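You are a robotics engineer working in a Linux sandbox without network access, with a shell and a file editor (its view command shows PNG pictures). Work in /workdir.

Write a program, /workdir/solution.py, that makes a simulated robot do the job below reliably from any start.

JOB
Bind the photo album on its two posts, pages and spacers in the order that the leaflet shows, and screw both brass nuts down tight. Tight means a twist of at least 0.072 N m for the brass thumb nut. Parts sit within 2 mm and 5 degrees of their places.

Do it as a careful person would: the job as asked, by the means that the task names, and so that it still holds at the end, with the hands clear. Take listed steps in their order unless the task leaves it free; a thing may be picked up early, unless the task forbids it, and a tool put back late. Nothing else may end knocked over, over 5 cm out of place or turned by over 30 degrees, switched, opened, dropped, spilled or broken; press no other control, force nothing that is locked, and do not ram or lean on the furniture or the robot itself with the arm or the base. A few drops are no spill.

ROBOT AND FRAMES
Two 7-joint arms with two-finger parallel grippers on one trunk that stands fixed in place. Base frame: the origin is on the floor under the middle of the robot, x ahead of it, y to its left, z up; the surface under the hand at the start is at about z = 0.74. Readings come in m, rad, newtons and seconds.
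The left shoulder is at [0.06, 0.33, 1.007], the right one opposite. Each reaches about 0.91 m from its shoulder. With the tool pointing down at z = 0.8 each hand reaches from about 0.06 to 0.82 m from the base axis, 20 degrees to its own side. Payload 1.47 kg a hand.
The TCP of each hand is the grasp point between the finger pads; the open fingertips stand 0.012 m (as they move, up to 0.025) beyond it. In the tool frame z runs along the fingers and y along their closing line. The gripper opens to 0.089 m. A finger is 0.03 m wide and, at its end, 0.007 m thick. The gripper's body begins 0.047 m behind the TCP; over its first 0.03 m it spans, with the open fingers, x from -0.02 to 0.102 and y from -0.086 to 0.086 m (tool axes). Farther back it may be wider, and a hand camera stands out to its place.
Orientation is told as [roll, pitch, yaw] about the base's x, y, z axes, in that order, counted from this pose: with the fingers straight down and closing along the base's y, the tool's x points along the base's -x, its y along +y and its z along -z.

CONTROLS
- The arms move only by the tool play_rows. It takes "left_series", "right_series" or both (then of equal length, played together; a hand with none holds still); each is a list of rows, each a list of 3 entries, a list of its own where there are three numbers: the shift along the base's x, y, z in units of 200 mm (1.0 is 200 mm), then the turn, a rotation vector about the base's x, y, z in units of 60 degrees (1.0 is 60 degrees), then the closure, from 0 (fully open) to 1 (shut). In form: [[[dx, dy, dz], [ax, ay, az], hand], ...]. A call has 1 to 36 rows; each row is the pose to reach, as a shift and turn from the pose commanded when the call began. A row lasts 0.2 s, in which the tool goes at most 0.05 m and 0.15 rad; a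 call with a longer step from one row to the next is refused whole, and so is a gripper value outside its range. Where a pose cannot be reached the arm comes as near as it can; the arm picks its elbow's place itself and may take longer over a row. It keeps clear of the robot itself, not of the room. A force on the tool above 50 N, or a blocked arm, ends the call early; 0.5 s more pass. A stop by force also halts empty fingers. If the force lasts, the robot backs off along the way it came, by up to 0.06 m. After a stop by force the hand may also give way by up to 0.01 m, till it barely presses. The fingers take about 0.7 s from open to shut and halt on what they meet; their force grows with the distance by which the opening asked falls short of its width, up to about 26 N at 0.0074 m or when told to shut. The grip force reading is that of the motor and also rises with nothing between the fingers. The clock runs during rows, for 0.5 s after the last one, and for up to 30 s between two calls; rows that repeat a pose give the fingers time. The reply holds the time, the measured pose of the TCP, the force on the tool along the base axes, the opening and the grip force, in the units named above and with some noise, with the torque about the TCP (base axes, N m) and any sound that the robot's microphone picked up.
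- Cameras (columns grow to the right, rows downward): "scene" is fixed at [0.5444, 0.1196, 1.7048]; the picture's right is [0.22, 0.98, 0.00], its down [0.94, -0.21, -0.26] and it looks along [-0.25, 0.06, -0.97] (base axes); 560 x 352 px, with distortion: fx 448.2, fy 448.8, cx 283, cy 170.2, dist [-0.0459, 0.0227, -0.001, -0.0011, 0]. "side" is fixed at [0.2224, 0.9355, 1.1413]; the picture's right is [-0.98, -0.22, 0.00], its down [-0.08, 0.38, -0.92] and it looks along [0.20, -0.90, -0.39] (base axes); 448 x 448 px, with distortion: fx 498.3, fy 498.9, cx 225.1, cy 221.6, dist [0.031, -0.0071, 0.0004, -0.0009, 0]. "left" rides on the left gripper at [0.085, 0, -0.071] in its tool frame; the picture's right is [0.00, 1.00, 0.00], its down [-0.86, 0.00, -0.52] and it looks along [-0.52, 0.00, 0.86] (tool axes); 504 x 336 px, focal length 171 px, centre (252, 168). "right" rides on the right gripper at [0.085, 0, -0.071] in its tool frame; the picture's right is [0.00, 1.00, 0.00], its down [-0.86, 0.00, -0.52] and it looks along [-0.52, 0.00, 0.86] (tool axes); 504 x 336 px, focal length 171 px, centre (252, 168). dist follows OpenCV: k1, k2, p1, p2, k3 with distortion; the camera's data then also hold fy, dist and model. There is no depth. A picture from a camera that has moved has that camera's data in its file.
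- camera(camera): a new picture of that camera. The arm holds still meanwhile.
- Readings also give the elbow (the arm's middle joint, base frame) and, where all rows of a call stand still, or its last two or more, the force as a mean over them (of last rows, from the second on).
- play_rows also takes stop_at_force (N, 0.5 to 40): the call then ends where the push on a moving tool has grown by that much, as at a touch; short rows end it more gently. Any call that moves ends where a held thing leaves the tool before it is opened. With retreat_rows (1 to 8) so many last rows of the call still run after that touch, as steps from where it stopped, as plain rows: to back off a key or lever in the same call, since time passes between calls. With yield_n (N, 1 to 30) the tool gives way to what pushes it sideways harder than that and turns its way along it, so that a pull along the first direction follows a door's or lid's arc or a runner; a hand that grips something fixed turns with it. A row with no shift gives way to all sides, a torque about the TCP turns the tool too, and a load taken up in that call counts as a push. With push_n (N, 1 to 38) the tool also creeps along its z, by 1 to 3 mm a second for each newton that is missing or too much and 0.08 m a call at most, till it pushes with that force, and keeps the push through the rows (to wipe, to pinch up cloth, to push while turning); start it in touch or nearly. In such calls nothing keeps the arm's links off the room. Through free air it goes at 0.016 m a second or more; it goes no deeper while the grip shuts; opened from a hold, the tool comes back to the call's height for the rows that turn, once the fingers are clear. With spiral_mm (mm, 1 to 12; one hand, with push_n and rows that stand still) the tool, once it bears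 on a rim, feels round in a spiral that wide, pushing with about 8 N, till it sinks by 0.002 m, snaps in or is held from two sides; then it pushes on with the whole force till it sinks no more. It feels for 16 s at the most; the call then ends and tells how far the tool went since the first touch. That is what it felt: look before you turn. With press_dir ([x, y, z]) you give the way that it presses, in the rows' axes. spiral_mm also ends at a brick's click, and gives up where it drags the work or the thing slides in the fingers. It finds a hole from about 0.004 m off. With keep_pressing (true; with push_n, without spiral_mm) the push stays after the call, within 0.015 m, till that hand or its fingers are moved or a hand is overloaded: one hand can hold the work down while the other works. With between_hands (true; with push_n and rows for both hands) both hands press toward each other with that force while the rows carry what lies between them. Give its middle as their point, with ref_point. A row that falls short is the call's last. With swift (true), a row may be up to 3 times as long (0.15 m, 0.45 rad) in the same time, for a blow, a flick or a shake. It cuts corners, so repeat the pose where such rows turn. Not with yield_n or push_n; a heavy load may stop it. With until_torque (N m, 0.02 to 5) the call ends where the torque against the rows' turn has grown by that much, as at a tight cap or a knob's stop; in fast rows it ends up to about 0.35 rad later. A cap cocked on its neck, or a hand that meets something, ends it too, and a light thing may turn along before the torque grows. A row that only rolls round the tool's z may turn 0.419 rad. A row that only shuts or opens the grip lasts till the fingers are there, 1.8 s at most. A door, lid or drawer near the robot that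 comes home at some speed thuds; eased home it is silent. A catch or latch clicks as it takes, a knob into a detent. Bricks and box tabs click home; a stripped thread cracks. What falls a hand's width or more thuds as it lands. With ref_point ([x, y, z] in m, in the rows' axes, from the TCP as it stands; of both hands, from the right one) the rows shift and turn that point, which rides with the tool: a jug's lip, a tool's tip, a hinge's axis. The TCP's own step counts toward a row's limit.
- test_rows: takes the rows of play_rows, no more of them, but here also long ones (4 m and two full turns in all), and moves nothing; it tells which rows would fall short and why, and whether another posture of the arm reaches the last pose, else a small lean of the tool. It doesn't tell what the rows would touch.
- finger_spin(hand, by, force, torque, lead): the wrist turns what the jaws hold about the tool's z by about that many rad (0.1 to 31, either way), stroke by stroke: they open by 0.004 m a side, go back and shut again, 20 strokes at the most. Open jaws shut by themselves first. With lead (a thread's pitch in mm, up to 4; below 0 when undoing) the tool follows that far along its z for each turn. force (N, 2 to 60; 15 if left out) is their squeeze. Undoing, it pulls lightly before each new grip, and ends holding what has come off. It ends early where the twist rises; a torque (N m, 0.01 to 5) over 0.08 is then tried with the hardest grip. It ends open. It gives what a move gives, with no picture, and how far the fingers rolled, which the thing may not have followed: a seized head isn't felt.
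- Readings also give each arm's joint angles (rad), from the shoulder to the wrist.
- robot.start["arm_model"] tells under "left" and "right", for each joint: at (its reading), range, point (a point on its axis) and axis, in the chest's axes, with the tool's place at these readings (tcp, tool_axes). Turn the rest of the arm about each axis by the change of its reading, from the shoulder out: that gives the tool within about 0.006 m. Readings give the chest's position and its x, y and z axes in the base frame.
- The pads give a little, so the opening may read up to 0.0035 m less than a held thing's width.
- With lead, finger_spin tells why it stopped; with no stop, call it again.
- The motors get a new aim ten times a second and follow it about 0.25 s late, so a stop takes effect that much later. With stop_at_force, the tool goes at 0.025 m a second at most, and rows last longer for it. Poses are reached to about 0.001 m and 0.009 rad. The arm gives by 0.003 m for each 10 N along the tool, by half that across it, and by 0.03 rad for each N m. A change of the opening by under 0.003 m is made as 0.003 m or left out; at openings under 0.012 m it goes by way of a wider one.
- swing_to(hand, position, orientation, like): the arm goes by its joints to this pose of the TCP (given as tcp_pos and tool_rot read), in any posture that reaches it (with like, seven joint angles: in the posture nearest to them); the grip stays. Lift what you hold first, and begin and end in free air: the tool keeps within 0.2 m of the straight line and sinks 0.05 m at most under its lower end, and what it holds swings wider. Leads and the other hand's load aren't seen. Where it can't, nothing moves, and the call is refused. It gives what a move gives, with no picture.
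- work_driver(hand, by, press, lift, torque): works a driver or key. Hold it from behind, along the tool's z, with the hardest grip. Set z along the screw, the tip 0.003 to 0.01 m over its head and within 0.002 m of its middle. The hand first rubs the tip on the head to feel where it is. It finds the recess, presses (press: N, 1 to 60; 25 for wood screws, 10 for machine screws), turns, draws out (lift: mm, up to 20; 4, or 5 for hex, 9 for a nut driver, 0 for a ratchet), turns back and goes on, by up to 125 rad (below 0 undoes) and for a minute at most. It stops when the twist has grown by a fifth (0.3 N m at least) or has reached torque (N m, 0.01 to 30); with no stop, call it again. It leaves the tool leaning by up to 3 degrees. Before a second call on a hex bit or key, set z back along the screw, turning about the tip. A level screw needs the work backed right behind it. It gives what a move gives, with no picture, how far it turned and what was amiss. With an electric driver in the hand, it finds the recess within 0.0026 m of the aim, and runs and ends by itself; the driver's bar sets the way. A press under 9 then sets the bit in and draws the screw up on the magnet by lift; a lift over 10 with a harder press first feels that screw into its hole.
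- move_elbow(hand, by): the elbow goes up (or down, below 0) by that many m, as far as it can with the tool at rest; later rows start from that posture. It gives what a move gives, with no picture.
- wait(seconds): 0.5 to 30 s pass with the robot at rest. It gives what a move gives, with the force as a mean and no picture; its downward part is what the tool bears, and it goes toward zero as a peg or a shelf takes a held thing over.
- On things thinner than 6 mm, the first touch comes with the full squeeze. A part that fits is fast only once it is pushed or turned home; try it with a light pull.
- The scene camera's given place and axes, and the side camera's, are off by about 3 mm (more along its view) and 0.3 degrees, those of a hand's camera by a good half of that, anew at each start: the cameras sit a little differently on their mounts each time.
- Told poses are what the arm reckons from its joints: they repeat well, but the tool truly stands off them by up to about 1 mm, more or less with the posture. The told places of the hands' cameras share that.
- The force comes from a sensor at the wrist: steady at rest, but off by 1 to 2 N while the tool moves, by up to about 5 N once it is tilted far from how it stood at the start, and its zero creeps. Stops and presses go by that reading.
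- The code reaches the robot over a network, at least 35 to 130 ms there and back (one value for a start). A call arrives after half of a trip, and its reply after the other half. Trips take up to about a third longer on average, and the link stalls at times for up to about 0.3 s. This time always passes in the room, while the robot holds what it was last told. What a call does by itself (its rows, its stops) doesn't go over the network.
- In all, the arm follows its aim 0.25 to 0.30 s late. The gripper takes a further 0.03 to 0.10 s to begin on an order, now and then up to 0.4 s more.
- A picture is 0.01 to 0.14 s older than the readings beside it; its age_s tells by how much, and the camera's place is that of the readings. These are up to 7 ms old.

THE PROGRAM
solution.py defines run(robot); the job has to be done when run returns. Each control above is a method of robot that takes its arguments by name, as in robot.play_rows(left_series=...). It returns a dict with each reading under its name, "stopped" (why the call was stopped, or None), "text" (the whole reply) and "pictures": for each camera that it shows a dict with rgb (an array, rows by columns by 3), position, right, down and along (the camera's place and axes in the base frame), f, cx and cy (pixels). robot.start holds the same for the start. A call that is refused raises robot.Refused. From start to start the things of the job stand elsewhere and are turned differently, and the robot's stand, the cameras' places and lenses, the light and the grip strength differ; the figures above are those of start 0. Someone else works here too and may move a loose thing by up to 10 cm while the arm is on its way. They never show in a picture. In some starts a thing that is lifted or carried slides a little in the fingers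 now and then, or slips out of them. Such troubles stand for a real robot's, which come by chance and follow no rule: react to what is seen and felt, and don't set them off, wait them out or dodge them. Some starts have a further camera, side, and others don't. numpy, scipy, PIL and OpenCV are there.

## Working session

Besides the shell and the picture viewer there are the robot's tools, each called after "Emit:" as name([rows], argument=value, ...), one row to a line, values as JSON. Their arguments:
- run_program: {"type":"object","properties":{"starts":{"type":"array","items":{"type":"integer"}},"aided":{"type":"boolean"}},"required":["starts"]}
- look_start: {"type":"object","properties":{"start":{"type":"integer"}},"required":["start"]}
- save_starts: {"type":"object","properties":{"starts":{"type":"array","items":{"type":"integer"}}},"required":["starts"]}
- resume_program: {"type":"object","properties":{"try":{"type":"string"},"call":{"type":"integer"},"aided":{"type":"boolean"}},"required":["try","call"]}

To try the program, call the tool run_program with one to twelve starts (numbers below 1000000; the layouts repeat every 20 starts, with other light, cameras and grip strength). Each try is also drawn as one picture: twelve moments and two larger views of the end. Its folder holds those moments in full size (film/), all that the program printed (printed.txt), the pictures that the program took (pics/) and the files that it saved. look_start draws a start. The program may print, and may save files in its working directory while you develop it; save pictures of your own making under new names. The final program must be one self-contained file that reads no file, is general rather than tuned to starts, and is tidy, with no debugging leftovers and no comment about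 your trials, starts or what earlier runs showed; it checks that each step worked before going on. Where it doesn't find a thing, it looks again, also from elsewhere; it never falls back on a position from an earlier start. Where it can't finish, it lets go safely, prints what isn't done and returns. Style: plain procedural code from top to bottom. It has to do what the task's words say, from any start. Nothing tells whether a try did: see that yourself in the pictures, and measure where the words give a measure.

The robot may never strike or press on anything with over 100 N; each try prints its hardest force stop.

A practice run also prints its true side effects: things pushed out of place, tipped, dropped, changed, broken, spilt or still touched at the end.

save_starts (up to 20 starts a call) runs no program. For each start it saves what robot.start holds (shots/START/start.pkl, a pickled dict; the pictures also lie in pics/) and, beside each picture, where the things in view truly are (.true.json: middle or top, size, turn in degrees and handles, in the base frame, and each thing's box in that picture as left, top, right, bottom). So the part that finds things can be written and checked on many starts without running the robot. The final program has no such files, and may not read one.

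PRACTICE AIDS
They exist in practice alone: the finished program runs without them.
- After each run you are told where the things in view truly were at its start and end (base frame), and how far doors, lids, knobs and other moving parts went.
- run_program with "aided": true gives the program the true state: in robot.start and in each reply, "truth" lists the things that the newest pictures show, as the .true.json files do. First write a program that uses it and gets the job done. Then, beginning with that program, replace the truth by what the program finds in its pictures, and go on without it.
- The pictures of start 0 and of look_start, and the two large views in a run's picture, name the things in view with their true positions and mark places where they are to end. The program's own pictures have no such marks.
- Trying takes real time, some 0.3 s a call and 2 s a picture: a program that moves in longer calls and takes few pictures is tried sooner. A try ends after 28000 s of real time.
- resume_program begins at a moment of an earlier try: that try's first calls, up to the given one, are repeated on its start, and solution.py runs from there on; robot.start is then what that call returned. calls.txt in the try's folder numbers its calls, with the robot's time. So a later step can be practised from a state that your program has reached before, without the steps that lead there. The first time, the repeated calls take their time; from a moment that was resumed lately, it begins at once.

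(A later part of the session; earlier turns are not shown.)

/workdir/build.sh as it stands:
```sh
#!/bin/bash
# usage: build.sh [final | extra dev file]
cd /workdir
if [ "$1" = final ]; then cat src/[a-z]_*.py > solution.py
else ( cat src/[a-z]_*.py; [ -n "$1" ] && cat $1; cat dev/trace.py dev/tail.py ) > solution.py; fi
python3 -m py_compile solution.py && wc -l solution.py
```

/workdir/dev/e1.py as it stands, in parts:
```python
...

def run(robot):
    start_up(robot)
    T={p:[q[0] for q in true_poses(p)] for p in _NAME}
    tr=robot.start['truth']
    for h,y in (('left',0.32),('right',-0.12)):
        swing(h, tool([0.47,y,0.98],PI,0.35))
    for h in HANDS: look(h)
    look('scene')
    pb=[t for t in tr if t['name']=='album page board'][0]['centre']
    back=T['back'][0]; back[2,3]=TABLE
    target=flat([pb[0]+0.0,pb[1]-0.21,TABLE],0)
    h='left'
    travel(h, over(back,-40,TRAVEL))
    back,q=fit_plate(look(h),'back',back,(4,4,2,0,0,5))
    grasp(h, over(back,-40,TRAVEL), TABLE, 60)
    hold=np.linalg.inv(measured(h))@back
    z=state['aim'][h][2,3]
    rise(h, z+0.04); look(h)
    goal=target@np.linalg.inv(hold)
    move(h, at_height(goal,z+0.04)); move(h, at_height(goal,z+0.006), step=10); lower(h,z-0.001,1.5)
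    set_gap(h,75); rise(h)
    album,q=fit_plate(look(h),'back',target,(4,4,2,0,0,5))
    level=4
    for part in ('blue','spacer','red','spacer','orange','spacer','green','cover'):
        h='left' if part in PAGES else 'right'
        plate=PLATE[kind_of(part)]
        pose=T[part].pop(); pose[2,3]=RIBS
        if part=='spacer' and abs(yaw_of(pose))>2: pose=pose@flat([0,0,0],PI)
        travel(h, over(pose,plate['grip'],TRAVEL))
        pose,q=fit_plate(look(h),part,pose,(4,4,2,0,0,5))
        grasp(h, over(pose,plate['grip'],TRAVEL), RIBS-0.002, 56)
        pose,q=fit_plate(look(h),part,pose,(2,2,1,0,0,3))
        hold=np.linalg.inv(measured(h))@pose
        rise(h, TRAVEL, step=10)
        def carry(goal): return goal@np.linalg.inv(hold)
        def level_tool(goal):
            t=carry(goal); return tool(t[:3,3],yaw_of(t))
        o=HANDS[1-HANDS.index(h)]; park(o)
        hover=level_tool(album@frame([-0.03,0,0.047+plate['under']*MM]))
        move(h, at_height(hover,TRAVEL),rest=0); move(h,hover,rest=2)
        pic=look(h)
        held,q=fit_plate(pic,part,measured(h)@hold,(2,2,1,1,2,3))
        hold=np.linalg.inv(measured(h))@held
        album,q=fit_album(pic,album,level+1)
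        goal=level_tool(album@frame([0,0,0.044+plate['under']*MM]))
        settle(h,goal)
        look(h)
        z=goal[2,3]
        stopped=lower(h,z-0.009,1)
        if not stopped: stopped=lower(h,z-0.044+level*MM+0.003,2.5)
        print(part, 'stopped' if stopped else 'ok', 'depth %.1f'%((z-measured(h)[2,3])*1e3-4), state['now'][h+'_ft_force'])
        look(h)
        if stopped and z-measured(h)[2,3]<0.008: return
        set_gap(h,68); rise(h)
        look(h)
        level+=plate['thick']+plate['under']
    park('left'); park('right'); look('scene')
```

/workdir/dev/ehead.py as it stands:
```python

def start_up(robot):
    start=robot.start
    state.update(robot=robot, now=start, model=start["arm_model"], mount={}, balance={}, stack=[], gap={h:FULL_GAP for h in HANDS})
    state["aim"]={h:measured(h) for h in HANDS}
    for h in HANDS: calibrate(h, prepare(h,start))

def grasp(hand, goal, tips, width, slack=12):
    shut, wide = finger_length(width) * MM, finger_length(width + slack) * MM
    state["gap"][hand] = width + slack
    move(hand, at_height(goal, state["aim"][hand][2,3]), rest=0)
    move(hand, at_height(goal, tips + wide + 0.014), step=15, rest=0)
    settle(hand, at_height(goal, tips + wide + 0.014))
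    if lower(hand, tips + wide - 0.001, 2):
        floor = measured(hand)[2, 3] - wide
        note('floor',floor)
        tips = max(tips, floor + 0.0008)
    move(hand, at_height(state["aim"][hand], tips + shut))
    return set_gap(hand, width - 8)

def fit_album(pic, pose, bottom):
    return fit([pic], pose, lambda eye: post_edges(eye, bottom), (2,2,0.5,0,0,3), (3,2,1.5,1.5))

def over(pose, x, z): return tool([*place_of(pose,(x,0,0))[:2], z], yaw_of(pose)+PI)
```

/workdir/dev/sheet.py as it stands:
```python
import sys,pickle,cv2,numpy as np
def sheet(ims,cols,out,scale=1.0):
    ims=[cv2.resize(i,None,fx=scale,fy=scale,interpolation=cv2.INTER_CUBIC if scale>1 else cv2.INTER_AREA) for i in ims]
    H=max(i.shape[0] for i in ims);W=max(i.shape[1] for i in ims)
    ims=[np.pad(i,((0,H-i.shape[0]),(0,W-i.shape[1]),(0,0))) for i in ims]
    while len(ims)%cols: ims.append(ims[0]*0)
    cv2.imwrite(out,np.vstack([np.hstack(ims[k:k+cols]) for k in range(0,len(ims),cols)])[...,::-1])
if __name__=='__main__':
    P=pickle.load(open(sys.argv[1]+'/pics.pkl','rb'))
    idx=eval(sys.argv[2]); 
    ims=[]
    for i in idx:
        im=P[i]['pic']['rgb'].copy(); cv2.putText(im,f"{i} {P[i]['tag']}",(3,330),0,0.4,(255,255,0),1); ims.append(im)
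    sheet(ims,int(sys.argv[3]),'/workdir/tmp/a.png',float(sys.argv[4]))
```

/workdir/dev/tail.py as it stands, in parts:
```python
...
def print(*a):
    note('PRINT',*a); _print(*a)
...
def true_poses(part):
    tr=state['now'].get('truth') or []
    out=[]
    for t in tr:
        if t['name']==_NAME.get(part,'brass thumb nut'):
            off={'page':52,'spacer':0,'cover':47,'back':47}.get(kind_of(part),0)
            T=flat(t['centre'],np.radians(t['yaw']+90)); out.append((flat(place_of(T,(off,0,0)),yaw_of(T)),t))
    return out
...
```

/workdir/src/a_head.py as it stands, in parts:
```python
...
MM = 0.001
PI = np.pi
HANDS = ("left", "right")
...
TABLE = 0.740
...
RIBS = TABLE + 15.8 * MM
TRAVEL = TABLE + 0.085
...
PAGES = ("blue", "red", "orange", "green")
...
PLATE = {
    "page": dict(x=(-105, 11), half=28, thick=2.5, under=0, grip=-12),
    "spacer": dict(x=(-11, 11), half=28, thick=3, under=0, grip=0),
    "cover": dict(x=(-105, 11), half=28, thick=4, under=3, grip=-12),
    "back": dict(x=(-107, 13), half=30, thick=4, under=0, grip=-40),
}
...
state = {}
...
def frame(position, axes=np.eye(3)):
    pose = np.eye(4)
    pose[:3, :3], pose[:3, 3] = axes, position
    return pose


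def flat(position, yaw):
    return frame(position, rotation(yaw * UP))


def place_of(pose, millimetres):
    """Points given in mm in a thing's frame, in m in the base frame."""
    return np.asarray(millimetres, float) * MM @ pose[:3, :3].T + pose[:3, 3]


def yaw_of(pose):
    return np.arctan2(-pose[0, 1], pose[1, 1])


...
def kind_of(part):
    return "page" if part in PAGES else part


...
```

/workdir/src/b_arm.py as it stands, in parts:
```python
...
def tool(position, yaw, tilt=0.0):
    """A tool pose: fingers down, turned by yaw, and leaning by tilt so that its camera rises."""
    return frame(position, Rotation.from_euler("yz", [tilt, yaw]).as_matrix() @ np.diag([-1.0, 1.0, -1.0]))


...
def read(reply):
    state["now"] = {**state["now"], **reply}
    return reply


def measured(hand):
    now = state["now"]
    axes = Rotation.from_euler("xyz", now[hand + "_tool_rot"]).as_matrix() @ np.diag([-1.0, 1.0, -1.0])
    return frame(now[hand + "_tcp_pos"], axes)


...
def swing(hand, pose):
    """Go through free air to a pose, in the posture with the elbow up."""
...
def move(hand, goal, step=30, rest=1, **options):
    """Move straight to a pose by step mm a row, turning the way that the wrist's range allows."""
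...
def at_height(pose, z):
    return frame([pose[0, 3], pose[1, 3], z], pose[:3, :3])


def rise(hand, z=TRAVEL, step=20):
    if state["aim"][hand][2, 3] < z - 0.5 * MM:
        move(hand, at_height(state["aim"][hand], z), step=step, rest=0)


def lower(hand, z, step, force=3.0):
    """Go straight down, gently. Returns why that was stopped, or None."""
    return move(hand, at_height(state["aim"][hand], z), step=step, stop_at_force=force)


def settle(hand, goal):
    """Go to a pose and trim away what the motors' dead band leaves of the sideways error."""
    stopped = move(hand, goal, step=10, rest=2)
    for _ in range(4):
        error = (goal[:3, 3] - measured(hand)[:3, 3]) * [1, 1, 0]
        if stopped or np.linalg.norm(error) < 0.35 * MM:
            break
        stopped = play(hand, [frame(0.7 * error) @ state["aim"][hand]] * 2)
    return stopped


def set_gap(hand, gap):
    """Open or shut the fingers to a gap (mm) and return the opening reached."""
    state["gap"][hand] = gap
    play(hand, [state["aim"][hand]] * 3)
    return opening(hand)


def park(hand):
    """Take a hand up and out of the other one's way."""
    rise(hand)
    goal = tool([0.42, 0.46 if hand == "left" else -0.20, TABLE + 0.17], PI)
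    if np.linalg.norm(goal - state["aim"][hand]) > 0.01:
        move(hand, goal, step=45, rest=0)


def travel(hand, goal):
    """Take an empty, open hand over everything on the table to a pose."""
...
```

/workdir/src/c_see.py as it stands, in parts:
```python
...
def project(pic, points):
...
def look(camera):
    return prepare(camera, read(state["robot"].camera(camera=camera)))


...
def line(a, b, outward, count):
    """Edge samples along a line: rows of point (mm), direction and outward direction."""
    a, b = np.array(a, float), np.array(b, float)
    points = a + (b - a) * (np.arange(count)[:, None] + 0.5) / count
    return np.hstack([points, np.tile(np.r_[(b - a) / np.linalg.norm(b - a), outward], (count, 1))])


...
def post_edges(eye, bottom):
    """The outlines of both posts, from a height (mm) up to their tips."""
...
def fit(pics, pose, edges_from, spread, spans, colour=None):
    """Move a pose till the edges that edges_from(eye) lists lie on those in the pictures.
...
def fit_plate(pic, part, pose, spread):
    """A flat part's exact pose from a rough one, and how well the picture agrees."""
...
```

Emit:
run_program(starts=[4], aided=true)

```text
start 4: the program ran to its end; ended at 43 s after 71 calls; force stops 0; side effects: none; picture: runs/008_start4/film.png
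truly, at the start (base frame, m): album back middle [0.567, 0.129, 0.76], turned -54.0 degrees; lake page middle [0.603, 0.28, 0.759], turned -90.0 degrees; spacer strip middle [0.644, -0.026, 0.757], turned -91.0 degrees; poppies page middle [0.467, 0.39, 0.759], turned -90.0 degrees; spacer strip middle [0.589, -0.026, 0.757], turned -91.0 degrees; sunset page middle [0.603, 0.39, 0.759], turned -90.0 degrees; spacer strip middle [0.534, -0.025, 0.757], turned -91.0 degrees; daisies page middle [0.467, 0.28, 0.759], turned -90.0 degrees; album cover middle [0.598, -0.141, 0.756], turned -91.0 degrees; brass thumb nut middle [0.403, -0.121, 0.747], turned -81.0 degrees; brass thumb nut middle [0.475, -0.07, 0.754], turned -179.0 degrees; album cover board middle [0.554, -0.086, 0.748], turned -91.0 degrees; album page board middle [0.54, 0.335, 0.748], turned -90.0 degrees; cardboard base middle [0.55, -0.3, 0.745], turned 95.0 degrees; photo album leaflet middle [0.855, 0.218, 0.873], turned -103.0 degrees
truly, at the end (base frame, m): album back middle [0.567, 0.129, 0.76], turned -54.0 degrees; lake page middle [0.603, 0.28, 0.759], turned -90.0 degrees; spacer strip middle [0.644, -0.026, 0.757], turned -91.0 degrees; poppies page middle [0.467, 0.39, 0.759], turned -90.0 degrees; spacer strip middle [0.589, -0.026, 0.757], turned -91.0 degrees; sunset page middle [0.603, 0.39, 0.759], turned -90.0 degrees; spacer strip middle [0.534, -0.025, 0.757], turned -91.0 degrees; daisies page middle [0.467, 0.28, 0.759], turned -90.0 degrees; album cover middle [0.598, -0.141, 0.756], turned -91.0 degrees; brass thumb nut middle [0.403, -0.121, 0.747], turned -81.0 degrees; brass thumb nut middle [0.475, -0.07, 0.754], turned -179.0 degrees; album page board middle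 [0.54, 0.335, 0.748], turned -90.0 degrees; photo album leaflet middle [0.855, 0.218, 0.873], turned -103.0 degrees; album cover board middle [0.554, -0.086, 0.748], turned -91.0 degrees; cardboard base middle [0.55, -0.3, 0.745], turned 95.0 degrees
 1.1 -0.1] plate [-0.06 -0.93  0.  ] 0.08 [0.091, 0.49, -0.003, 1.887, 0.007, 0.761, 0.086]
[2.  1.5 0. ] read [ 1.7  1.1 -0.1] plate [-0.06 -0.93  0.  ] 0.12 [0.091, 0.49, -0.003, 1.887, 0.007, 0.761, 0.086]
[2.   1.75 0.  ] read [ 1.6  2.3 -0.1] plate [-0.13 -0.54  0.  ] 0.07 [0.089, 0.492, -0.003, 1.887, 0.009, 0.761, 0.082]
[2. 2. 0.] read [ 1.5  2.2 -0.1] plate [-0.15 -0.49  0.  ] 0.03 [0.089, 0.492, -0.003, 1.887, 0.009, 0.761, 0.082]
[1.75 2.   0.  ] read [ 1.5  2.2 -0.1] plate [-0.21 -0.52  0.  ] -0.03 [0.089, 0.492, -0.003, 1.887, 0.009, 0.761, 0.084]
[1.5 2.  0. ] read [ 1.5  2.2 -0.1] plate [-0.17 -0.51  0.  ] 0.16 [0.089, 0.492, -0.003, 1.887, 0.009, 0.761, 0.082]
[1.25 2.   0.  ] read [ 0.7  2.2 -0.2] plate [-0.14 -0.55 -0.  ] 0.02 [0.089, 0.489, -0.003, 1.892, 0.009, 0.759, 0.082]
[1. 2. 0.] read [ 0.7  2.2 -0.3] plate [-0.16 -0.47 -0.  ] -0.07 [0.089, 0.489, -0.003, 1.892, 0.009, 0.759, 0.082]
[0.75 2.   0.  ] read [ 0.7  2.2 -0.3] plate [-0.15 -0.47 -0.  ] -0.08 [0.089, 0.489, -0.003, 1.892, 0.009, 0.759, 0.082]
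[0.5 2.  0. ] read [ 0.7  2.2 -0.3] plate [-0.16 -0.57 -0.  ] -0.03 [0.089, 0.489, -0.003, 1.892, 0.009, 0.759, 0.082]
[0.5  1.75 0.  ] read [ 0.7  2.2 -0.3] plate [-0.15 -0.48 -0.  ] 0.03 [0.089, 0.489, -0.003, 1.892, 0.009, 0.759, 0.082]
[0.5 1.5 0. ] read [0.7 1.1 0.1] plate [-0.46 -0.42 -0.  ] -0.17 [0.091, 0.489, -0.003, 1.892, 0.007, 0.759, 0.086]
[0.5  1.25 0.  ] read [0.7 1.2 0.1] plate [-0.36 -0.54 -0.  ] -0.21 [0.091, 0.489, -0.003, 1.892, 0.007, 0.759, 0.086]
[0.5 1.  0. ] read [0.7 1.2 0.1] plate [-0.36 -0.54 -0.  ] -0.2 [0.091, 0.489, -0.003, 1.892, 0.007, 0.759, 0.086]
[0.5  0.75 0.  ] read [0.7 1.2 0.1] plate [-0.35 -0.54 -0.  ] -0.18 [0.091, 0.489, -0.003, 1.892, 0.007, 0.759, 0.086]
[0.5 0.5 0. ] read [ 0.5  0.1 -0.1] plate [-0.39 -0.58 -0.  ] -0.11 [0.093, 0.489, -0.003, 1.892, 0.007, 0.759, 0.087]
[ 0.5  0.5 -0.3] read [ 0.5  0.2 -0.1] plate [-0.59 -0.64 -0.  ] -0.15 [0.093, 0.489, -0.003, 1.892, 0.007, 0.759, 0.087]
[ 0.5  0.5 -0.6] read [ 0.5  0.2 -0.1] plate [-0.55 -0.64 -0.  ] 0.01 [0.093, 0.489, -0.003, 1.892, 0.007, 0.759, 0.087]
[ 0.5  0.5 -0.9] read [ 0.6  0.3 -1.1] plate [-0.42 -0.73 -0.  ] -0.11 [0.093, 0.49, -0.003, 1.892, 0.007, 0.756, 0.087]
[ 0.5  0.5 -1.2] read [ 0.6  0.3 -1. ] plate [-0.32 -0.71 -0.  ] 0.01 [0.093, 0.49, -0.003, 1.892, 0.007, 0.756, 0.087]
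[ 0.5  0.5 -1.5] read [ 0.6  0.3 -1. ] plate [-0.32 -0.71 -0.  ] -0.04 [0.093, 0.49, -0.003, 1.892, 0.007, 0.756, 0.087]
clock 43 cpu 1 pics 34
```

```bash
cd /workdir && python3 - <<'EOF'
s=open('src/b_arm.py').read()
a=s.index('def settle('); b=s.index('def set_gap(')
s=s[:a]+s[b:]
open('src/b_arm.py','w').write(s)
s=open('dev/ehead.py').read()
s=s.replace('''    settle(hand, at_height(goal, tips + wide + 0.014))
''','')
a=s.index('def fit_album('); b=s.index('def over(')
s=s[:a]+'''def hide(pic, part, pose):
    plate = PLATE[kind_of(part)]
    corners = [(x, y, z) for x in (plate["x"][0] - 10 * (part in PAGES), plate["x"][1]) for y in (-plate["half"], plate["half"]) for z in (-plate["under"], plate["thick"])]
    mask = np.ones_like(pic["free"])
    cv2.fillConvexPoly(mask, cv2.convexHull(np.int32(np.round(project(pic, place_of(pose, corners))))), 0)
    return dict(pic, free=pic["free"] * cv2.erode(mask, np.ones((5, 5))))

def album_edges(eye, level):
    return np.vstack([post_edges(eye, level + 1), line((13, -26, 0), (13, 26, 0), (1, 0, 0), 24)])

def fit_album(pics, pose, level):
    return fit(pics, pose, lambda eye: album_edges(eye, level), (2,2,0.7,0,0,3), (3,2,1.5,1.5))

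'''+s[b:]
open('dev/ehead.py','w').write(s)
open('dev/e1.py','w').write(s+'''
def run(robot):
    start_up(robot)
    T={p:[q[0] for q in true_poses(p)] for p in _NAME}
    tr=robot.start['truth']
    for h,y in (('left',0.32),('right',-0.12)):
        swing(h, tool([0.47,y,0.98],PI,0.35))
    for h in HANDS: look(h)
    look('scene')
    T={p:[q[0] for q in true_poses(p)] for p in _NAME}; tr=state['now']['truth']
    pb=[t for t in tr if t['name']=='album page board'][0]['centre']
    back=T['back'][0]; back[2,3]=TABLE
    target=flat([pb[0]+0.0,pb[1]-0.21,TABLE],0)
    h='left'
    travel(h, over(back,-40,TRAVEL))
    back,q=fit_plate(look(h),'back',back,(4,4,2,0,0,5))
    grasp(h, over(back,-40,TRAVEL), TABLE, 60)
    hold=np.linalg.inv(measured(h))@back
    z=state['aim'][h][2,3]
    rise(h, z+0.04); look(h)
    goal=target@np.linalg.inv(hold); goal=tool(goal[:3,3],yaw_of(goal))
    move(h, at_height(goal,z+0.04)); move(h, at_height(goal,z+0.006), step=10); lower(h,z-0.001,1.5)
    set_gap(h,75); rise(h)
    album,q=fit_plate(look(h),'back',target,(4,4,2,0,0,5))
    level=4
    for part in ('blue','spacer','red','spacer','orange','spacer','green','cover'):
        h='left' if part in PAGES else 'right'
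        plate=PLATE[kind_of(part)]
        pose=T[part].pop(); pose[2,3]=RIBS
        if part=='spacer' and abs(yaw_of(pose))>2: pose=pose@flat([0,0,0],PI)
        travel(h, over(pose,plate['grip'],TRAVEL))
        pose,q=fit_plate(look(h),part,pose,(4,4,2,0,0,5))
        grasp(h, over(pose,plate['grip'],TRAVEL), RIBS-0.002, 56)
        pose,q=fit_plate(look(h),part,pose,(2,2,1,0,0,3))
        hold=np.linalg.inv(measured(h))@pose
        rise(h, TRAVEL, step=10)
        def carry(goal): return goal@np.linalg.inv(hold)
        def level_tool(goal):
            t=carry(goal); return tool(t[:3,3],yaw_of(t))
        o=HANDS[1-HANDS.index(h)]; park(o)
        album[2,3]=TABLE
        for back_off in (0.055,0.035):
            hover=level_tool(album@frame([-back_off,0,0.047+plate['under']*MM]))
            if back_off>0.05: move(h, at_height(hover,TRAVEL),rest=0)
            move(h,hover,rest=2)
            pic=look(h)
            held,q=fit_plate(pic,part,measured(h)@hold,(2,2,1,1,2,3))
            hold=np.linalg.inv(measured(h))@held
            found,q=fit_album([hide(pic,part,held)],album,level)
        album=found
        for dx,dy in ((0,0),(0.8,0),(-0.8,0),(0,0.8),(0,-0.8)):
            goal=level_tool(album@frame([dx*MM,dy*MM,0.044+plate['under']*MM]))
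            move(h,goal,step=10)
            z=goal[2,3]
            stopped=lower(h,z-0.009,1)
            if not stopped: stopped=lower(h,z-0.044+level*MM+0.003,2.5)
            print(part,(dx,dy), 'stopped' if stopped else 'ok', 'depth %.1f'%((z-measured(h)[2,3])*1e3-4), state['now'][h+'_ft_force'],(measured(h)-goal)[:2,3]*1e3)
            look(h)
            if not (stopped and z-measured(h)[2,3]<0.0095): break
            rise(h,z)
        else: return
        set_gap(h,68); rise(h)
        look(h)
        level+=plate['thick']+plate['under']
    park('left'); park('right'); look('scene')
''')
EOF
./build.sh dev/e1.py
```

```text
736 solution.py
```

Emit:
run_program(starts=[4,2], aided=true)

```text
start 4: the program ran to its end; ended at 157 s after 126 calls; force stops 0; side effects: al spacer1 is still touched; picture: runs/009_start4/film.png
truly, at the start (base frame, m): album back middle [0.567, 0.129, 0.76], turned -54.0 degrees; lake page middle [0.603, 0.28, 0.759], turned -90.0 degrees; spacer strip middle [0.644, -0.026, 0.757], turned -91.0 degrees; poppies page middle [0.467, 0.39, 0.759], turned -90.0 degrees; spacer strip middle [0.589, -0.026, 0.757], turned -91.0 degrees; sunset page middle [0.603, 0.39, 0.759], turned -90.0 degrees; spacer strip middle [0.534, -0.025, 0.757], turned -91.0 degrees; daisies page middle [0.467, 0.28, 0.759], turned -90.0 degrees; album cover middle [0.598, -0.141, 0.756], turned -91.0 degrees; brass thumb nut middle [0.403, -0.121, 0.747], turned -81.0 degrees; brass thumb nut middle [0.475, -0.07, 0.754], turned -179.0 degrees; album cover board middle [0.554, -0.086, 0.748], turned -91.0 degrees; album page board middle [0.54, 0.335, 0.748], turned -90.0 degrees; cardboard base middle [0.55, -0.3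, 0.745], turned 95.0 degrees; photo album leaflet middle [0.855, 0.218, 0.873], turned -103.0 degrees
truly, at the end (base frame, m): album back middle [0.492, 0.125, 0.76], turned -90.0 degrees; lake page middle [0.488, 0.124, 0.749], turned -89.0 degrees; spacer strip middle [0.644, -0.026, 0.757], turned -91.0 degrees; poppies page middle [0.487, 0.124, 0.754], turned -89.0 degrees; spacer strip middle [0.541, 0.124, 0.788], turned -90.0 degrees; sunset page middle [0.603, 0.39, 0.759], turned -90.0 degrees; spacer strip middle [0.539, 0.125, 0.75], turned -90.0 degrees; daisies page middle [0.467, 0.28, 0.759], turned -90.0 degrees; album cover middle [0.598, -0.141, 0.756], turned -91.0 degrees; brass thumb nut middle [0.403, -0.121, 0.747], turned -81.0 degrees; brass thumb nut middle [0.475, -0.07, 0.754], turned -179.0 degrees; album cover board middle [0.554, -0.086, 0.748], turned -91.0 degrees; album page board middle [0.54, 0.335, 0.748], turned -90.0 degrees; photo album leaflet middle [0.855, 0.218, 0.873], turned -103.0 degrees; cardboard base middle [0.55, -0.3, 0.745], turned 95.0 degrees
blue (0, 0) stopped depth 7.3 [-0.1, 0.1, -0.1] [ 0.34 -0.63]
spacer (0, 0) stopped depth 8.3 [0.0, 0.1, 0.2] [-0.56 -0.36]
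red (0, 0) stopped depth 26.6 [0.5, -0.4, 0.1] [-0.52 -0.45]
spacer (0, 0) stopped depth 2.2 [-0.3, -0.1, 0.5] [-0.26  0.33]
spacer (0.8, 0) stopped depth 2.4 [-0.4, -0.1, 1.0] [-0.06  0.14]
spacer (-0.8, 0) stopped depth 2.4 [-0.3, -0.1, 0.1] [0.04 0.22]
spacer (0, 0.8) stopped depth 2.1 [-0.3, 0.1, 0.8] [0.13 0.33]
spacer (0, -0.8) stopped depth 2.3 [0.0, 0.0, 0.6] [0.04 0.53]
clock 156 cpu 1 pics 33

start 2: the program ran to its end; ended at 287 s after 212 calls; force stops 0; side effects: none; picture: runs/009_start2/film.png
truly, at the start (base frame, m): album back middle [0.516, 0.128, 0.76], turned 28.0 degrees; lake page middle [0.553, 0.28, 0.759], turned -90.0 degrees; spacer strip middle [0.58, -0.025, 0.757], turned -90.0 degrees; poppies page middle [0.417, 0.39, 0.759], turned -90.0 degrees; spacer strip middle [0.525, -0.025, 0.757], turned -90.0 degrees; sunset page middle [0.553, 0.39, 0.759], turned -90.0 degrees; spacer strip middle [0.47, -0.025, 0.757], turned -90.0 degrees; daisies page middle [0.417, 0.28, 0.759], turned -90.0 degrees; album cover middle [0.535, -0.14, 0.756], turned -90.0 degrees; brass thumb nut middle [0.621, 0.036, 0.754], turned -89.0 degrees; brass thumb nut middle [0.328, -0.087, 0.746], turned 35.0 degrees; cardboard base middle [0.457, -0.292, 0.745], turned 95.0 degrees; album cover board middle [0.49, -0.085, 0.748], turned -90.0 degrees; album page board middle [0.49, 0.335, 0.748], turned -90.0 degrees; photo album leaflet middle [0.817, 0.067, 0.873], turned -106.0 degrees
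truly, at the end (base frame, m): album back middle [0.478, 0.127, 0.76], turned -35.0 degrees; lake page middle [0.436, 0.122, 0.749], turned -82.0 degrees; spacer strip middle [0.485, 0.125, 0.761], turned -80.0 degrees; poppies page middle [0.436, 0.121, 0.754], turned -86.0 degrees; spacer strip middle [0.485, 0.145, 0.755], turned 95.0 degrees; sunset page middle [0.435, 0.121, 0.759], turned -86.0 degrees; spacer strip middle [0.485, 0.128, 0.75], turned -84.0 degrees; daisies page middle [0.434, 0.117, 0.765], turned -81.0 degrees; album cover middle [0.438, 0.12, 0.768], turned -86.0 degrees; brass thumb nut middle [0.621, 0.036, 0.754], turned -89.0 degrees; brass thumb nut middle [0.328, -0.087, 0.746], turned 35.0 degrees; cardboard base middle [0.457, -0.292, 0.745], turned 95.0 degrees; album cover board middle [0.49, -0.085, 0.748], turned -90.0 degrees; album page board middle [0.49, 0.335, 0.748], turned -90.0 degrees
blue (0, 0) stopped depth 31.1 [-0.5, 0.0, -0.3] [0.15 0.46]
spacer (0, 0) stopped depth 28.6 [-0.3, 0.0, 0.4] [0.09 0.15]
red (0, 0) stopped depth 26.0 [-1.0, 0.2, 0.2] [-0.04  0.23]
spacer (0, 0) stopped depth 0.1 [-0.1, 0.0, 0.0] [ 0.27 -0.25]
spacer (0.8, 0) stopped depth 22.7 [-0.1, 0.0, 0.7] [ 0.07 -0.11]
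orange (0, 0) stopped depth 20.5 [-0.7, 0.2, -0.3] [ 0.37 -0.24]
spacer (0, 0) ok depth 19.1 [0.1, 0.3, -0.2] [-0.12  0.24]
green (0, 0) stopped depth 15.0 [-1.3, -0.4, -0.3] [ 0.79 -0.58]
cover (0, 0) ok depth 14.7 [0.1, 0.2, -0.5] [-0.02 -0.09]
clock 287 cpu 2 pics 56
```

```bash
cd /workdir && grep -E "^#|STOP|PIC" runs/009_start2/log.txt | cut -c1-200 | head -60; python3 dev/sheet.py runs/009_start2 "[3,4,5,6,7,8,9,10,11,12,13,14]" 3 1.0
```

```text
# calibrate ['left'] -> True
# calibrate ['right'] -> True
3 t8.5 camera look {'camera': 'left'} PIC0
4 t8.5 camera look {'camera': 'right'} PIC1
5 t8.5 camera look {'camera': 'scene'} PIC2
9 t14.9 camera look {'camera': 'left'} PIC3
# fit_plate ['back'] -> ([493.6, 169.1, 741.4] yaw 117.8 lean 0.0, 1) | true [493.9, 169.5, 760.0] yaw 118.0 lean 0.0 tilt 0
12 t19.9 play_rows move<lower<grasp {'stop_at_force': 3.0} L p[512.4, 133.9, 758.3] r[0.0, 0.0, -1.082] F[-0.3, 0.0, 0.8] T[-0.03, 0.02, 0.0] w72.0 g0.9 j3=0.33 j7=2.65 STOP:stopped in row 9 (left han
# floor 0.7401834057971562
# grasp ['left'] -> 60.1
16 t23.8 camera look {'camera': 'left'} PIC4
17 t26.8 play_rows move  L p[466.6, 127.6, 801.9] r[0.005, 0.003, -2.596] F[-0.6, -0.3, 0.0] T[0.05, -0.08, 0.0] w52.5 g0.0 j3=0.65 j7=1.21 STOP:stopped in row 12 (left hand): the held thing left the 
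19 t29.4 play_rows move<lower {'stop_at_force': 3.0} L p[449.8, 124.9, 768.4] r[0.002, 0.0, -3.135] F[-0.4, 0.1, 0.3] T[0.01, -0.05, 0.0] w52.5 g0.1 j3=0.68 j7=0.79 STOP:stopped in row 2 (left hand): 
22 t32.2 camera look {'camera': 'left'} PIC5
# fit_plate ['back'] -> ([488.3, 124.9, 739.8] yaw 4.5 lean 0.0, 0.08696) | true [504.6, 162.0, 760.0] yaw 54.0 lean 0.0 tilt 0
26 t36.8 camera look {'camera': 'left'} PIC6
# fit_plate ['blue'] -> ([604.8, 279.5, 755.7] yaw 0.1 lean 0.0, 0.9857) | true [605.0, 280.0, 759.0] yaw -0.0 lean 0.0 tilt 0
# grasp ['left'] -> 56.1
32 t44.9 camera look {'camera': 'left'} PIC7
# fit_plate ['blue'] -> ([604.2, 278.5, 756.3] yaw -2.5 lean 0.0, 1) | true [605.0, 279.1, 760.0] yaw -1.0 lean 0.0 tilt 3
36 t50.0 camera look {'camera': 'left'} PIC8
# fit_plate ['blue'] -> ([432.9, 120.5, 787.0] yaw 4.6 lean 0.5, 0.75) | true [433.7, 121.4, 791.0] yaw 6.0 lean 0.0 tilt 3
# fit_album [] -> ([487.9, 124.9, 740.0] yaw 4.6 lean 0.0, 0.09091) | true [504.6, 162.0, 760.0] yaw 54.0 lean 0.0 tilt 0
38 t51.4 camera look {'camera': 'left'} PIC9
# fit_plate ['blue'] -> ([453.6, 122.7, 786.8] yaw 4.8 lean 0.7, 0.7273) | true [453.7, 123.4, 790.0] yaw 6.0 lean 0.0 tilt 3
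# fit_album [] -> ([487.2, 124.4, 740.0] yaw 5.2 lean 0.0, 0.1061) | true [504.6, 162.0, 760.0] yaw 54.0 lean 0.0 tilt 0
41 t59.2 play_rows move<lower {'stop_at_force': 3.0} L p[475.8, 123.8, 768.0] r[0.0, -0.002, -3.016] F[-0.5, 0.0, -0.3] T[0.02, -0.09, 0.0] w56.1 g20.8 j3=0.11 j7=0.64 STOP:stopped in row 13 (left han
# PRINT blue (0, 0) stopped depth 31.1 [-0.5, 0.0, -0.3] [0.15 0.46]
42 t59.2 camera look {'camera': 'left'} PIC10
45 t61.9 camera look {'camera': 'left'} PIC11
49 t69.4 camera look {'camera': 'right'} PIC12
# fit_plate ['spacer'] -> ([471.8, -25.3, 756.3] yaw -0.3 lean 0.0, 0.7439) | true [470.0, -25.0, 757.0] yaw -0.0 lean 0.0 tilt 0
# grasp ['right'] -> 56.1
55 t77.0 camera look {'camera': 'right'} PIC13
# fit_plate ['spacer'] -> ([472.4, -25.6, 757.8] yaw -1.3 lean 0.0, 0.7333) | true [469.0, -26.0, 759.0] yaw -0.0 lean 0.0 tilt 6
59 t81.7 camera look {'camera': 'right'} PIC14
# fit_plate ['spacer'] -> ([432.0, 118.5, 787.0] yaw 6.0 lean 0.3, 0.8) | true [429.0, 119.0, 788.0] yaw 6.0 lean 0.0 tilt 3
# fit_album [] -> ([486.3, 124.1, 740.1] yaw 2.8 lean 0.0, 0.2879) | true [504.6, 162.0, 760.0] yaw 54.0 lean 0.0 tilt 0
61 t83.1 camera look {'camera': 'right'} PIC15
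# fit_plate ['spacer'] -> ([452.3, 121.5, 787.0] yaw 5.6 lean 0.2, 0.7667) | true [450.0, 121.0, 788.0] yaw 6.0 lean 0.0 tilt 3
# fit_album [] -> ([487.0, 124.7, 740.1] yaw 4.1 lean 0.0, 0.3636) | true [504.6, 162.0, 760.0] yaw 54.0 lean 0.0 tilt 0
64 t90.6 play_rows move<lower {'stop_at_force': 3.0} R p[487.2, 124.9, 769.6] r[-0.002, -0.003, -3.058] F[-0.3, 0.0, 0.4] T[0.02, -0.05, 0.01] w56.1 g20.7 j3=0.09 j7=0.78 STOP:stopped in row 12 (right
# PRINT spacer (0, 0) stopped depth 28.6 [-0.3, 0.0, 0.4] [0.09 0.15]
65 t90.6 camera look {'camera': 'right'} PIC16
68 t93.4 camera look {'camera': 'right'} PIC17
72 t99.7 camera look {'camera': 'left'} PIC18
# fit_plate ['red'] -> ([468.5, 389.2, 755.8] yaw -0.3 lean 0.0, 1) | true [469.0, 390.0, 759.0] yaw -0.0 lean 0.0 tilt 0
# grasp ['left'] -> 56.1
78 t107.2 camera look {'camera': 'left'} PIC19
# fit_plate ['red'] -> ([469.0, 389.9, 756.2] yaw 0.6 lean 0.0, 1) | true [469.0, 390.1, 759.0] yaw -1.0 lean 0.0 tilt 2
82 t113.6 camera look {'camera': 'left'} PIC20
# fit_plate ['red'] -> ([431.6, 121.5, 786.8] yaw 4.0 lean 0.2, 0.8409) | true [432.0, 121.8, 790.0] yaw 2.0 lean 0.0 tilt 2
# fit_album [] -> ([486.7, 124.9, 740.0] yaw 5.1 lean 0.0, 0.4545) | true [505.0, 165.5, 760.0] yaw 55.0 lean 0.0 tilt 0
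84 t114.9 camera look {'camera': 'left'} PIC21
# fit_plate ['red'] -> ([451.7, 122.1, 786.8] yaw 4.2 lean 0.3, 0.7727) | true [452.0, 121.8, 789.0] yaw 2.0 lean 0.0 tilt 2
# fit_album [] -> ([487.3, 124.5, 740.2] yaw 6.0 lean 0.0, 0.3939) | true [505.0, 165.5, 760.0] yaw 55.0 lean 0.0 tilt 0
87 t122.4 play_rows move<lower {'stop_at_force': 3.0} L p[474.3, 124.0, 773.4] r[-0.002, -0.004, -3.063] F[-1.0, 0.2, 0.2] T[0.02, -0.13, 0.01] w56.1 g20.7 j3=0.12 j7=0.59 STOP:stopped in row 11 (left
# PRINT red (0, 0) stopped depth 26.0 [-1.0, 0.2, 0.2] [-0.04  0.23]
88 t122.4 camera look {'camera': 'left'} PIC22
91 t125.1 camera look {'camera': 'left'} PIC23
```

View /workdir/tmp/a.png

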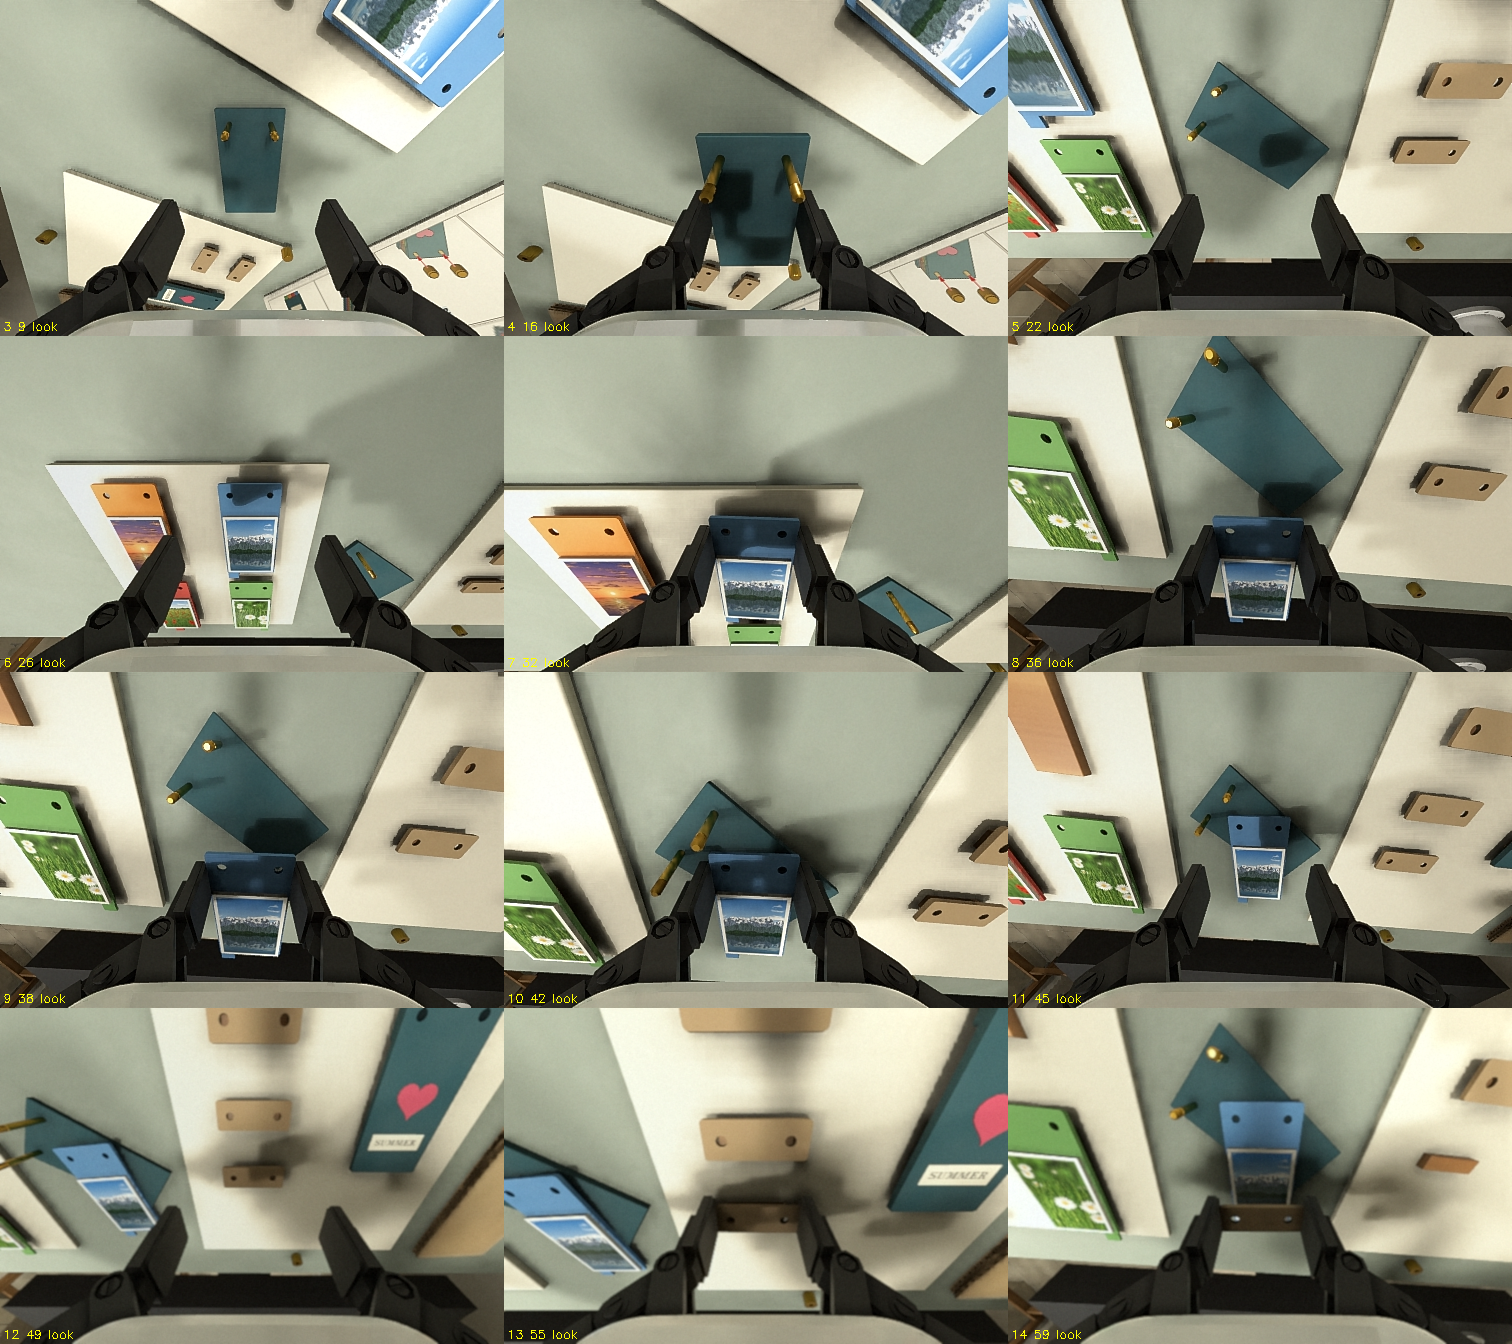

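```bash
cd /workdir && grep -E "^#|STOP" runs/009_start4/log.txt | cut -c1-230 | head -60
```

```text
# calibrate ['left'] -> True
# calibrate ['right'] -> True
# fit_plate ['back'] -> ([604.8, 155.6, 741.5] yaw 35.8 lean 0.0, 1) | true [605.0, 156.6, 760.0] yaw 36.0 lean 0.0 tilt 0
12 t18.6 play_rows move<lower<grasp {'stop_at_force': 3.0} L p[572.1, 132.3, 758.1] r[0.0, 0.0, -2.515] F[0.3, 0.2, 0.2] T[-0.01, 0.04, 0.01] w71.9 g0.0 j3=0.22 j7=1.12 STOP:stopped in row 9 (left hand): the force on the tool chan
# floor 0.7399834057971563
# grasp ['left'] -> 60.1
19 t27.9 play_rows move<lower {'stop_at_force': 3.0} L p[500.1, 124.6, 762.1] r[-0.002, 0.0, -3.14] F[0.2, 0.5, 0.5] T[-0.08, 0.04, 0.0] w60.1 g27.4 j3=0.34 j7=0.62 STOP:stopped in row 6 (left hand): the force on the tool changed 
# fit_plate ['back'] -> ([541.5, 123.8, 741.8] yaw 0.2 lean 0.0, 0.9674) | true [541.0, 125.0, 760.0] yaw -0.0 lean 0.0 tilt 0
# fit_plate ['blue'] -> ([655.1, 279.2, 756.1] yaw 0.1 lean 0.0, 0.9714) | true [655.0, 280.0, 759.0] yaw -0.0 lean 0.0 tilt 0
# grasp ['left'] -> 56.3
# fit_plate ['blue'] -> ([654.7, 278.0, 756.6] yaw -2.4 lean 0.0, 1) | true [655.0, 279.1, 760.0] yaw -1.0 lean 0.0 tilt 2
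# fit_plate ['blue'] -> ([486.2, 123.3, 786.7] yaw 0.6 lean 0.4, 0.7955) | true [486.0, 123.8, 790.0] yaw 2.0 lean 0.0 tilt 2
# fit_album [] -> ([541.0, 124.0, 739.8] yaw 0.0 lean 0.0, 0.8333) | true [541.0, 125.0, 760.0] yaw -0.0 lean 0.0 tilt 0
# fit_plate ['blue'] -> ([506.4, 122.8, 786.6] yaw 0.1 lean 0.5, 0.8182) | true [506.0, 124.8, 790.0] yaw 2.0 lean 0.0 tilt 2
# fit_album [] -> ([540.6, 123.8, 739.8] yaw 0.1 lean 0.0, 0.8939) | true [541.0, 125.0, 760.0] yaw -0.0 lean 0.0 tilt 0
40 t53.4 play_rows move<lower {'stop_at_force': 3.0} L p[529.4, 123.4, 791.3] r[-0.004, 0.0, -3.099] F[-0.1, 0.1, -0.1] T[0.01, -0.02, 0.0] w56.3 g27.4 j3=0.34 j7=0.61 STOP:stopped in row 3 (left hand): the force on the tool chang
# PRINT blue (0, 0) stopped depth 7.3 [-0.1, 0.1, -0.1] [ 0.34 -0.63]
# fit_plate ['spacer'] -> ([534.3, -25.5, 756.2] yaw -0.8 lean 0.0, 0.9268) | true [534.0, -25.0, 757.0] yaw -1.0 lean 0.0 tilt 0
# grasp ['right'] -> 56.1
# fit_plate ['spacer'] -> ([533.5, -24.8, 756.2] yaw 1.7 lean 0.0, 0.9833) | true [534.0, -25.0, 758.0] yaw -1.0 lean 0.0 tilt 3
# fit_plate ['spacer'] -> ([485.6, 123.1, 786.8] yaw -0.1 lean 0.7, 0.9167) | true [486.0, 123.0, 789.0] yaw -2.0 lean 0.0 tilt 2
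# fit_album [] -> ([540.0, 124.2, 739.9] yaw -0.3 lean 0.0, 0.7879) | true [541.0, 125.0, 760.0] yaw -0.0 lean 0.0 tilt 0
# fit_plate ['spacer'] -> ([504.6, 123.6, 787.6] yaw 0.1 lean 0.9, 0.8833) | true [505.0, 124.0, 790.0] yaw -2.0 lean 0.0 tilt 3
# fit_album [] -> ([539.8, 124.7, 739.9] yaw -0.2 lean 0.0, 0.8182) | true [541.0, 125.0, 760.0] yaw -0.0 lean 0.0 tilt 0
63 t81.2 play_rows move<lower {'stop_at_force': 3.0} R p[539.3, 123.8, 790.9] r[-0.004, -0.004, 3.094] F[0.0, 0.1, 0.2] T[-0.01, -0.01, 0.0] w56.1 g27.7 j3=-0.03 j7=0.79 STOP:stopped in row 4 (right hand): the force on the tool ch
# PRINT spacer (0, 0) stopped depth 8.3 [0.0, 0.1, 0.2] [-0.56 -0.36]
# fit_plate ['red'] -> ([519.2, 389.3, 756.1] yaw 0.1 lean 0.0, 0.8571) | true [519.0, 390.0, 759.0] yaw -0.0 lean 0.0 tilt 0
# grasp ['left'] -> 56.3
# fit_plate ['red'] -> ([518.7, 388.0, 756.4] yaw -2.3 lean 0.0, 0.9773) | true [519.0, 389.1, 760.0] yaw -1.0 lean 0.0 tilt 2
# fit_plate ['red'] -> ([484.8, 124.8, 786.8] yaw -0.1 lean 0.0, 0.75) | true [485.0, 125.9, 790.0] yaw 1.0 lean 0.0 tilt 2
# fit_album [] -> ([539.7, 124.0, 739.9] yaw -0.4 lean 0.0, 0.7576) | true [539.0, 124.2, 760.0] yaw -1.0 lean 0.0 tilt 0
# fit_plate ['red'] -> ([504.9, 124.7, 786.7] yaw 0.2 lean 0.1, 0.6818) | true [505.0, 125.9, 790.0] yaw 1.0 lean 0.0 tilt 2
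# fit_album [] -> ([539.6, 123.6, 739.9] yaw -0.5 lean 0.0, 0.8333) | true [539.0, 124.2, 760.0] yaw -1.0 lean 0.0 tilt 0
86 t112.0 play_rows move<lower {'stop_at_force': 3.0} L p[526.8, 123.6, 772.6] r[-0.002, 0.0, -3.112] F[0.5, -0.4, 0.1] T[0.03, 0.06, 0.01] w56.3 g27.5 j3=0.26 j7=0.58 STOP:stopped in row 11 (left hand): the force on the tool chan
# PRINT red (0, 0) stopped depth 26.6 [0.5, -0.4, 0.1] [-0.52 -0.45]
# fit_plate ['spacer'] -> ([589.2, -26.3, 755.9] yaw -0.8 lean 0.0, 0.9379) | true [589.0, -26.0, 757.0] yaw -1.0 lean 0.0 tilt 0
# grasp ['right'] -> 56.1
# fit_plate ['spacer'] -> ([587.6, -25.6, 754.4] yaw -1.6 lean 0.0, 0.9833) | true [590.0, -26.0, 758.0] yaw -1.0 lean 0.0 tilt 3
# fit_plate ['spacer'] -> ([484.3, 123.7, 787.5] yaw -0.4 lean 1.4, 0.85) | true [486.0, 124.0, 791.0] yaw -0.0 lean 0.0 tilt 3
# fit_album [] -> ([538.4, 123.7, 739.9] yaw -0.8 lean 0.0, 0.7879) | true [539.0, 125.0, 760.0] yaw -0.0 lean 0.0 tilt 0
# fit_plate ['spacer'] -> ([504.9, 124.1, 787.4] yaw -0.2 lean 1.5, 0.8333) | true [507.0, 124.0, 791.0] yaw -0.0 lean 0.0 tilt 3
# fit_album [] -> ([538.6, 124.4, 739.9] yaw -0.5 lean 0.0, 0.8636) | true [539.0, 125.0, 760.0] yaw -0.0 lean 0.0 tilt 0
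108 t138.0 play_rows move<lower {'stop_at_force': 3.0} R p[540.9, 124.4, 799.2] r[-0.007, 0.0, -3.136] F[-0.3, -0.1, 0.5] T[0.01, -0.05, 0.0] w56.1 g27.3 j3=-0.01 j7=0.74 STOP:stopped in row 10 (right hand): the force on the tool 
# PRINT spacer (0, 0) stopped depth 2.2 [-0.3, -0.1, 0.5] [-0.26  0.33]
112 t142.5 play_rows move<lower {'stop_at_force': 3.0} R p[541.9, 124.2, 799.0] r[-0.007, 0.0, -3.136] F[-0.4, -0.1, 1.0] T[0.01, -0.05, 0.0] w56.1 g27.1 j3=-0.01 j7=0.74 STOP:stopped in row 10 (right hand): the force on the tool 
# PRINT spacer (0.8, 0) stopped depth 2.4 [-0.4, -0.1, 1.0] [-0.06  0.14]
116 t146.8 play_rows move<lower {'stop_at_force': 3.0} R p[540.4, 124.3, 799.0] r[-0.007, 0.0, -3.136] F[-0.3, -0.1, 0.1] T[0.04, -0.04, 0.0] w56.1 g27.8 j3=-0.01 j7=0.74 STOP:stopped in row 10 (right hand): the force on the tool 
# PRINT spacer (-0.8, 0) stopped depth 2.4 [-0.3, -0.1, 0.1] [0.04 0.22]
120 t151.3 play_rows move<lower {'stop_at_force': 3.0} R p[541.3, 125.2, 799.3] r[-0.007, 0.0, -3.136] F[-0.3, 0.1, 0.8] T[-0.01, -0.04, 0.0] w56.1 g27.5 j3=-0.01 j7=0.74 STOP:stopped in row 11 (right hand): the force on the tool 
# PRINT spacer (0, 0.8) stopped depth 2.1 [-0.3, 0.1, 0.8] [0.13 0.33]
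124 t155.7 play_rows move<lower {'stop_at_force': 3.0} R p[541.2, 123.8, 799.1] r[-0.007, 0.0, -3.136] F[0.0, 0.0, 0.6] T[0.0, 0.0, 0.0] w56.1 g27.7 j3=-0.01 j7=0.74 STOP:stopped in row 10 (right hand): the force on the tool chang
# PRINT spacer (0, -0.8) stopped depth 2.3 [0.0, 0.0, 0.6] [0.04 0.53]
```

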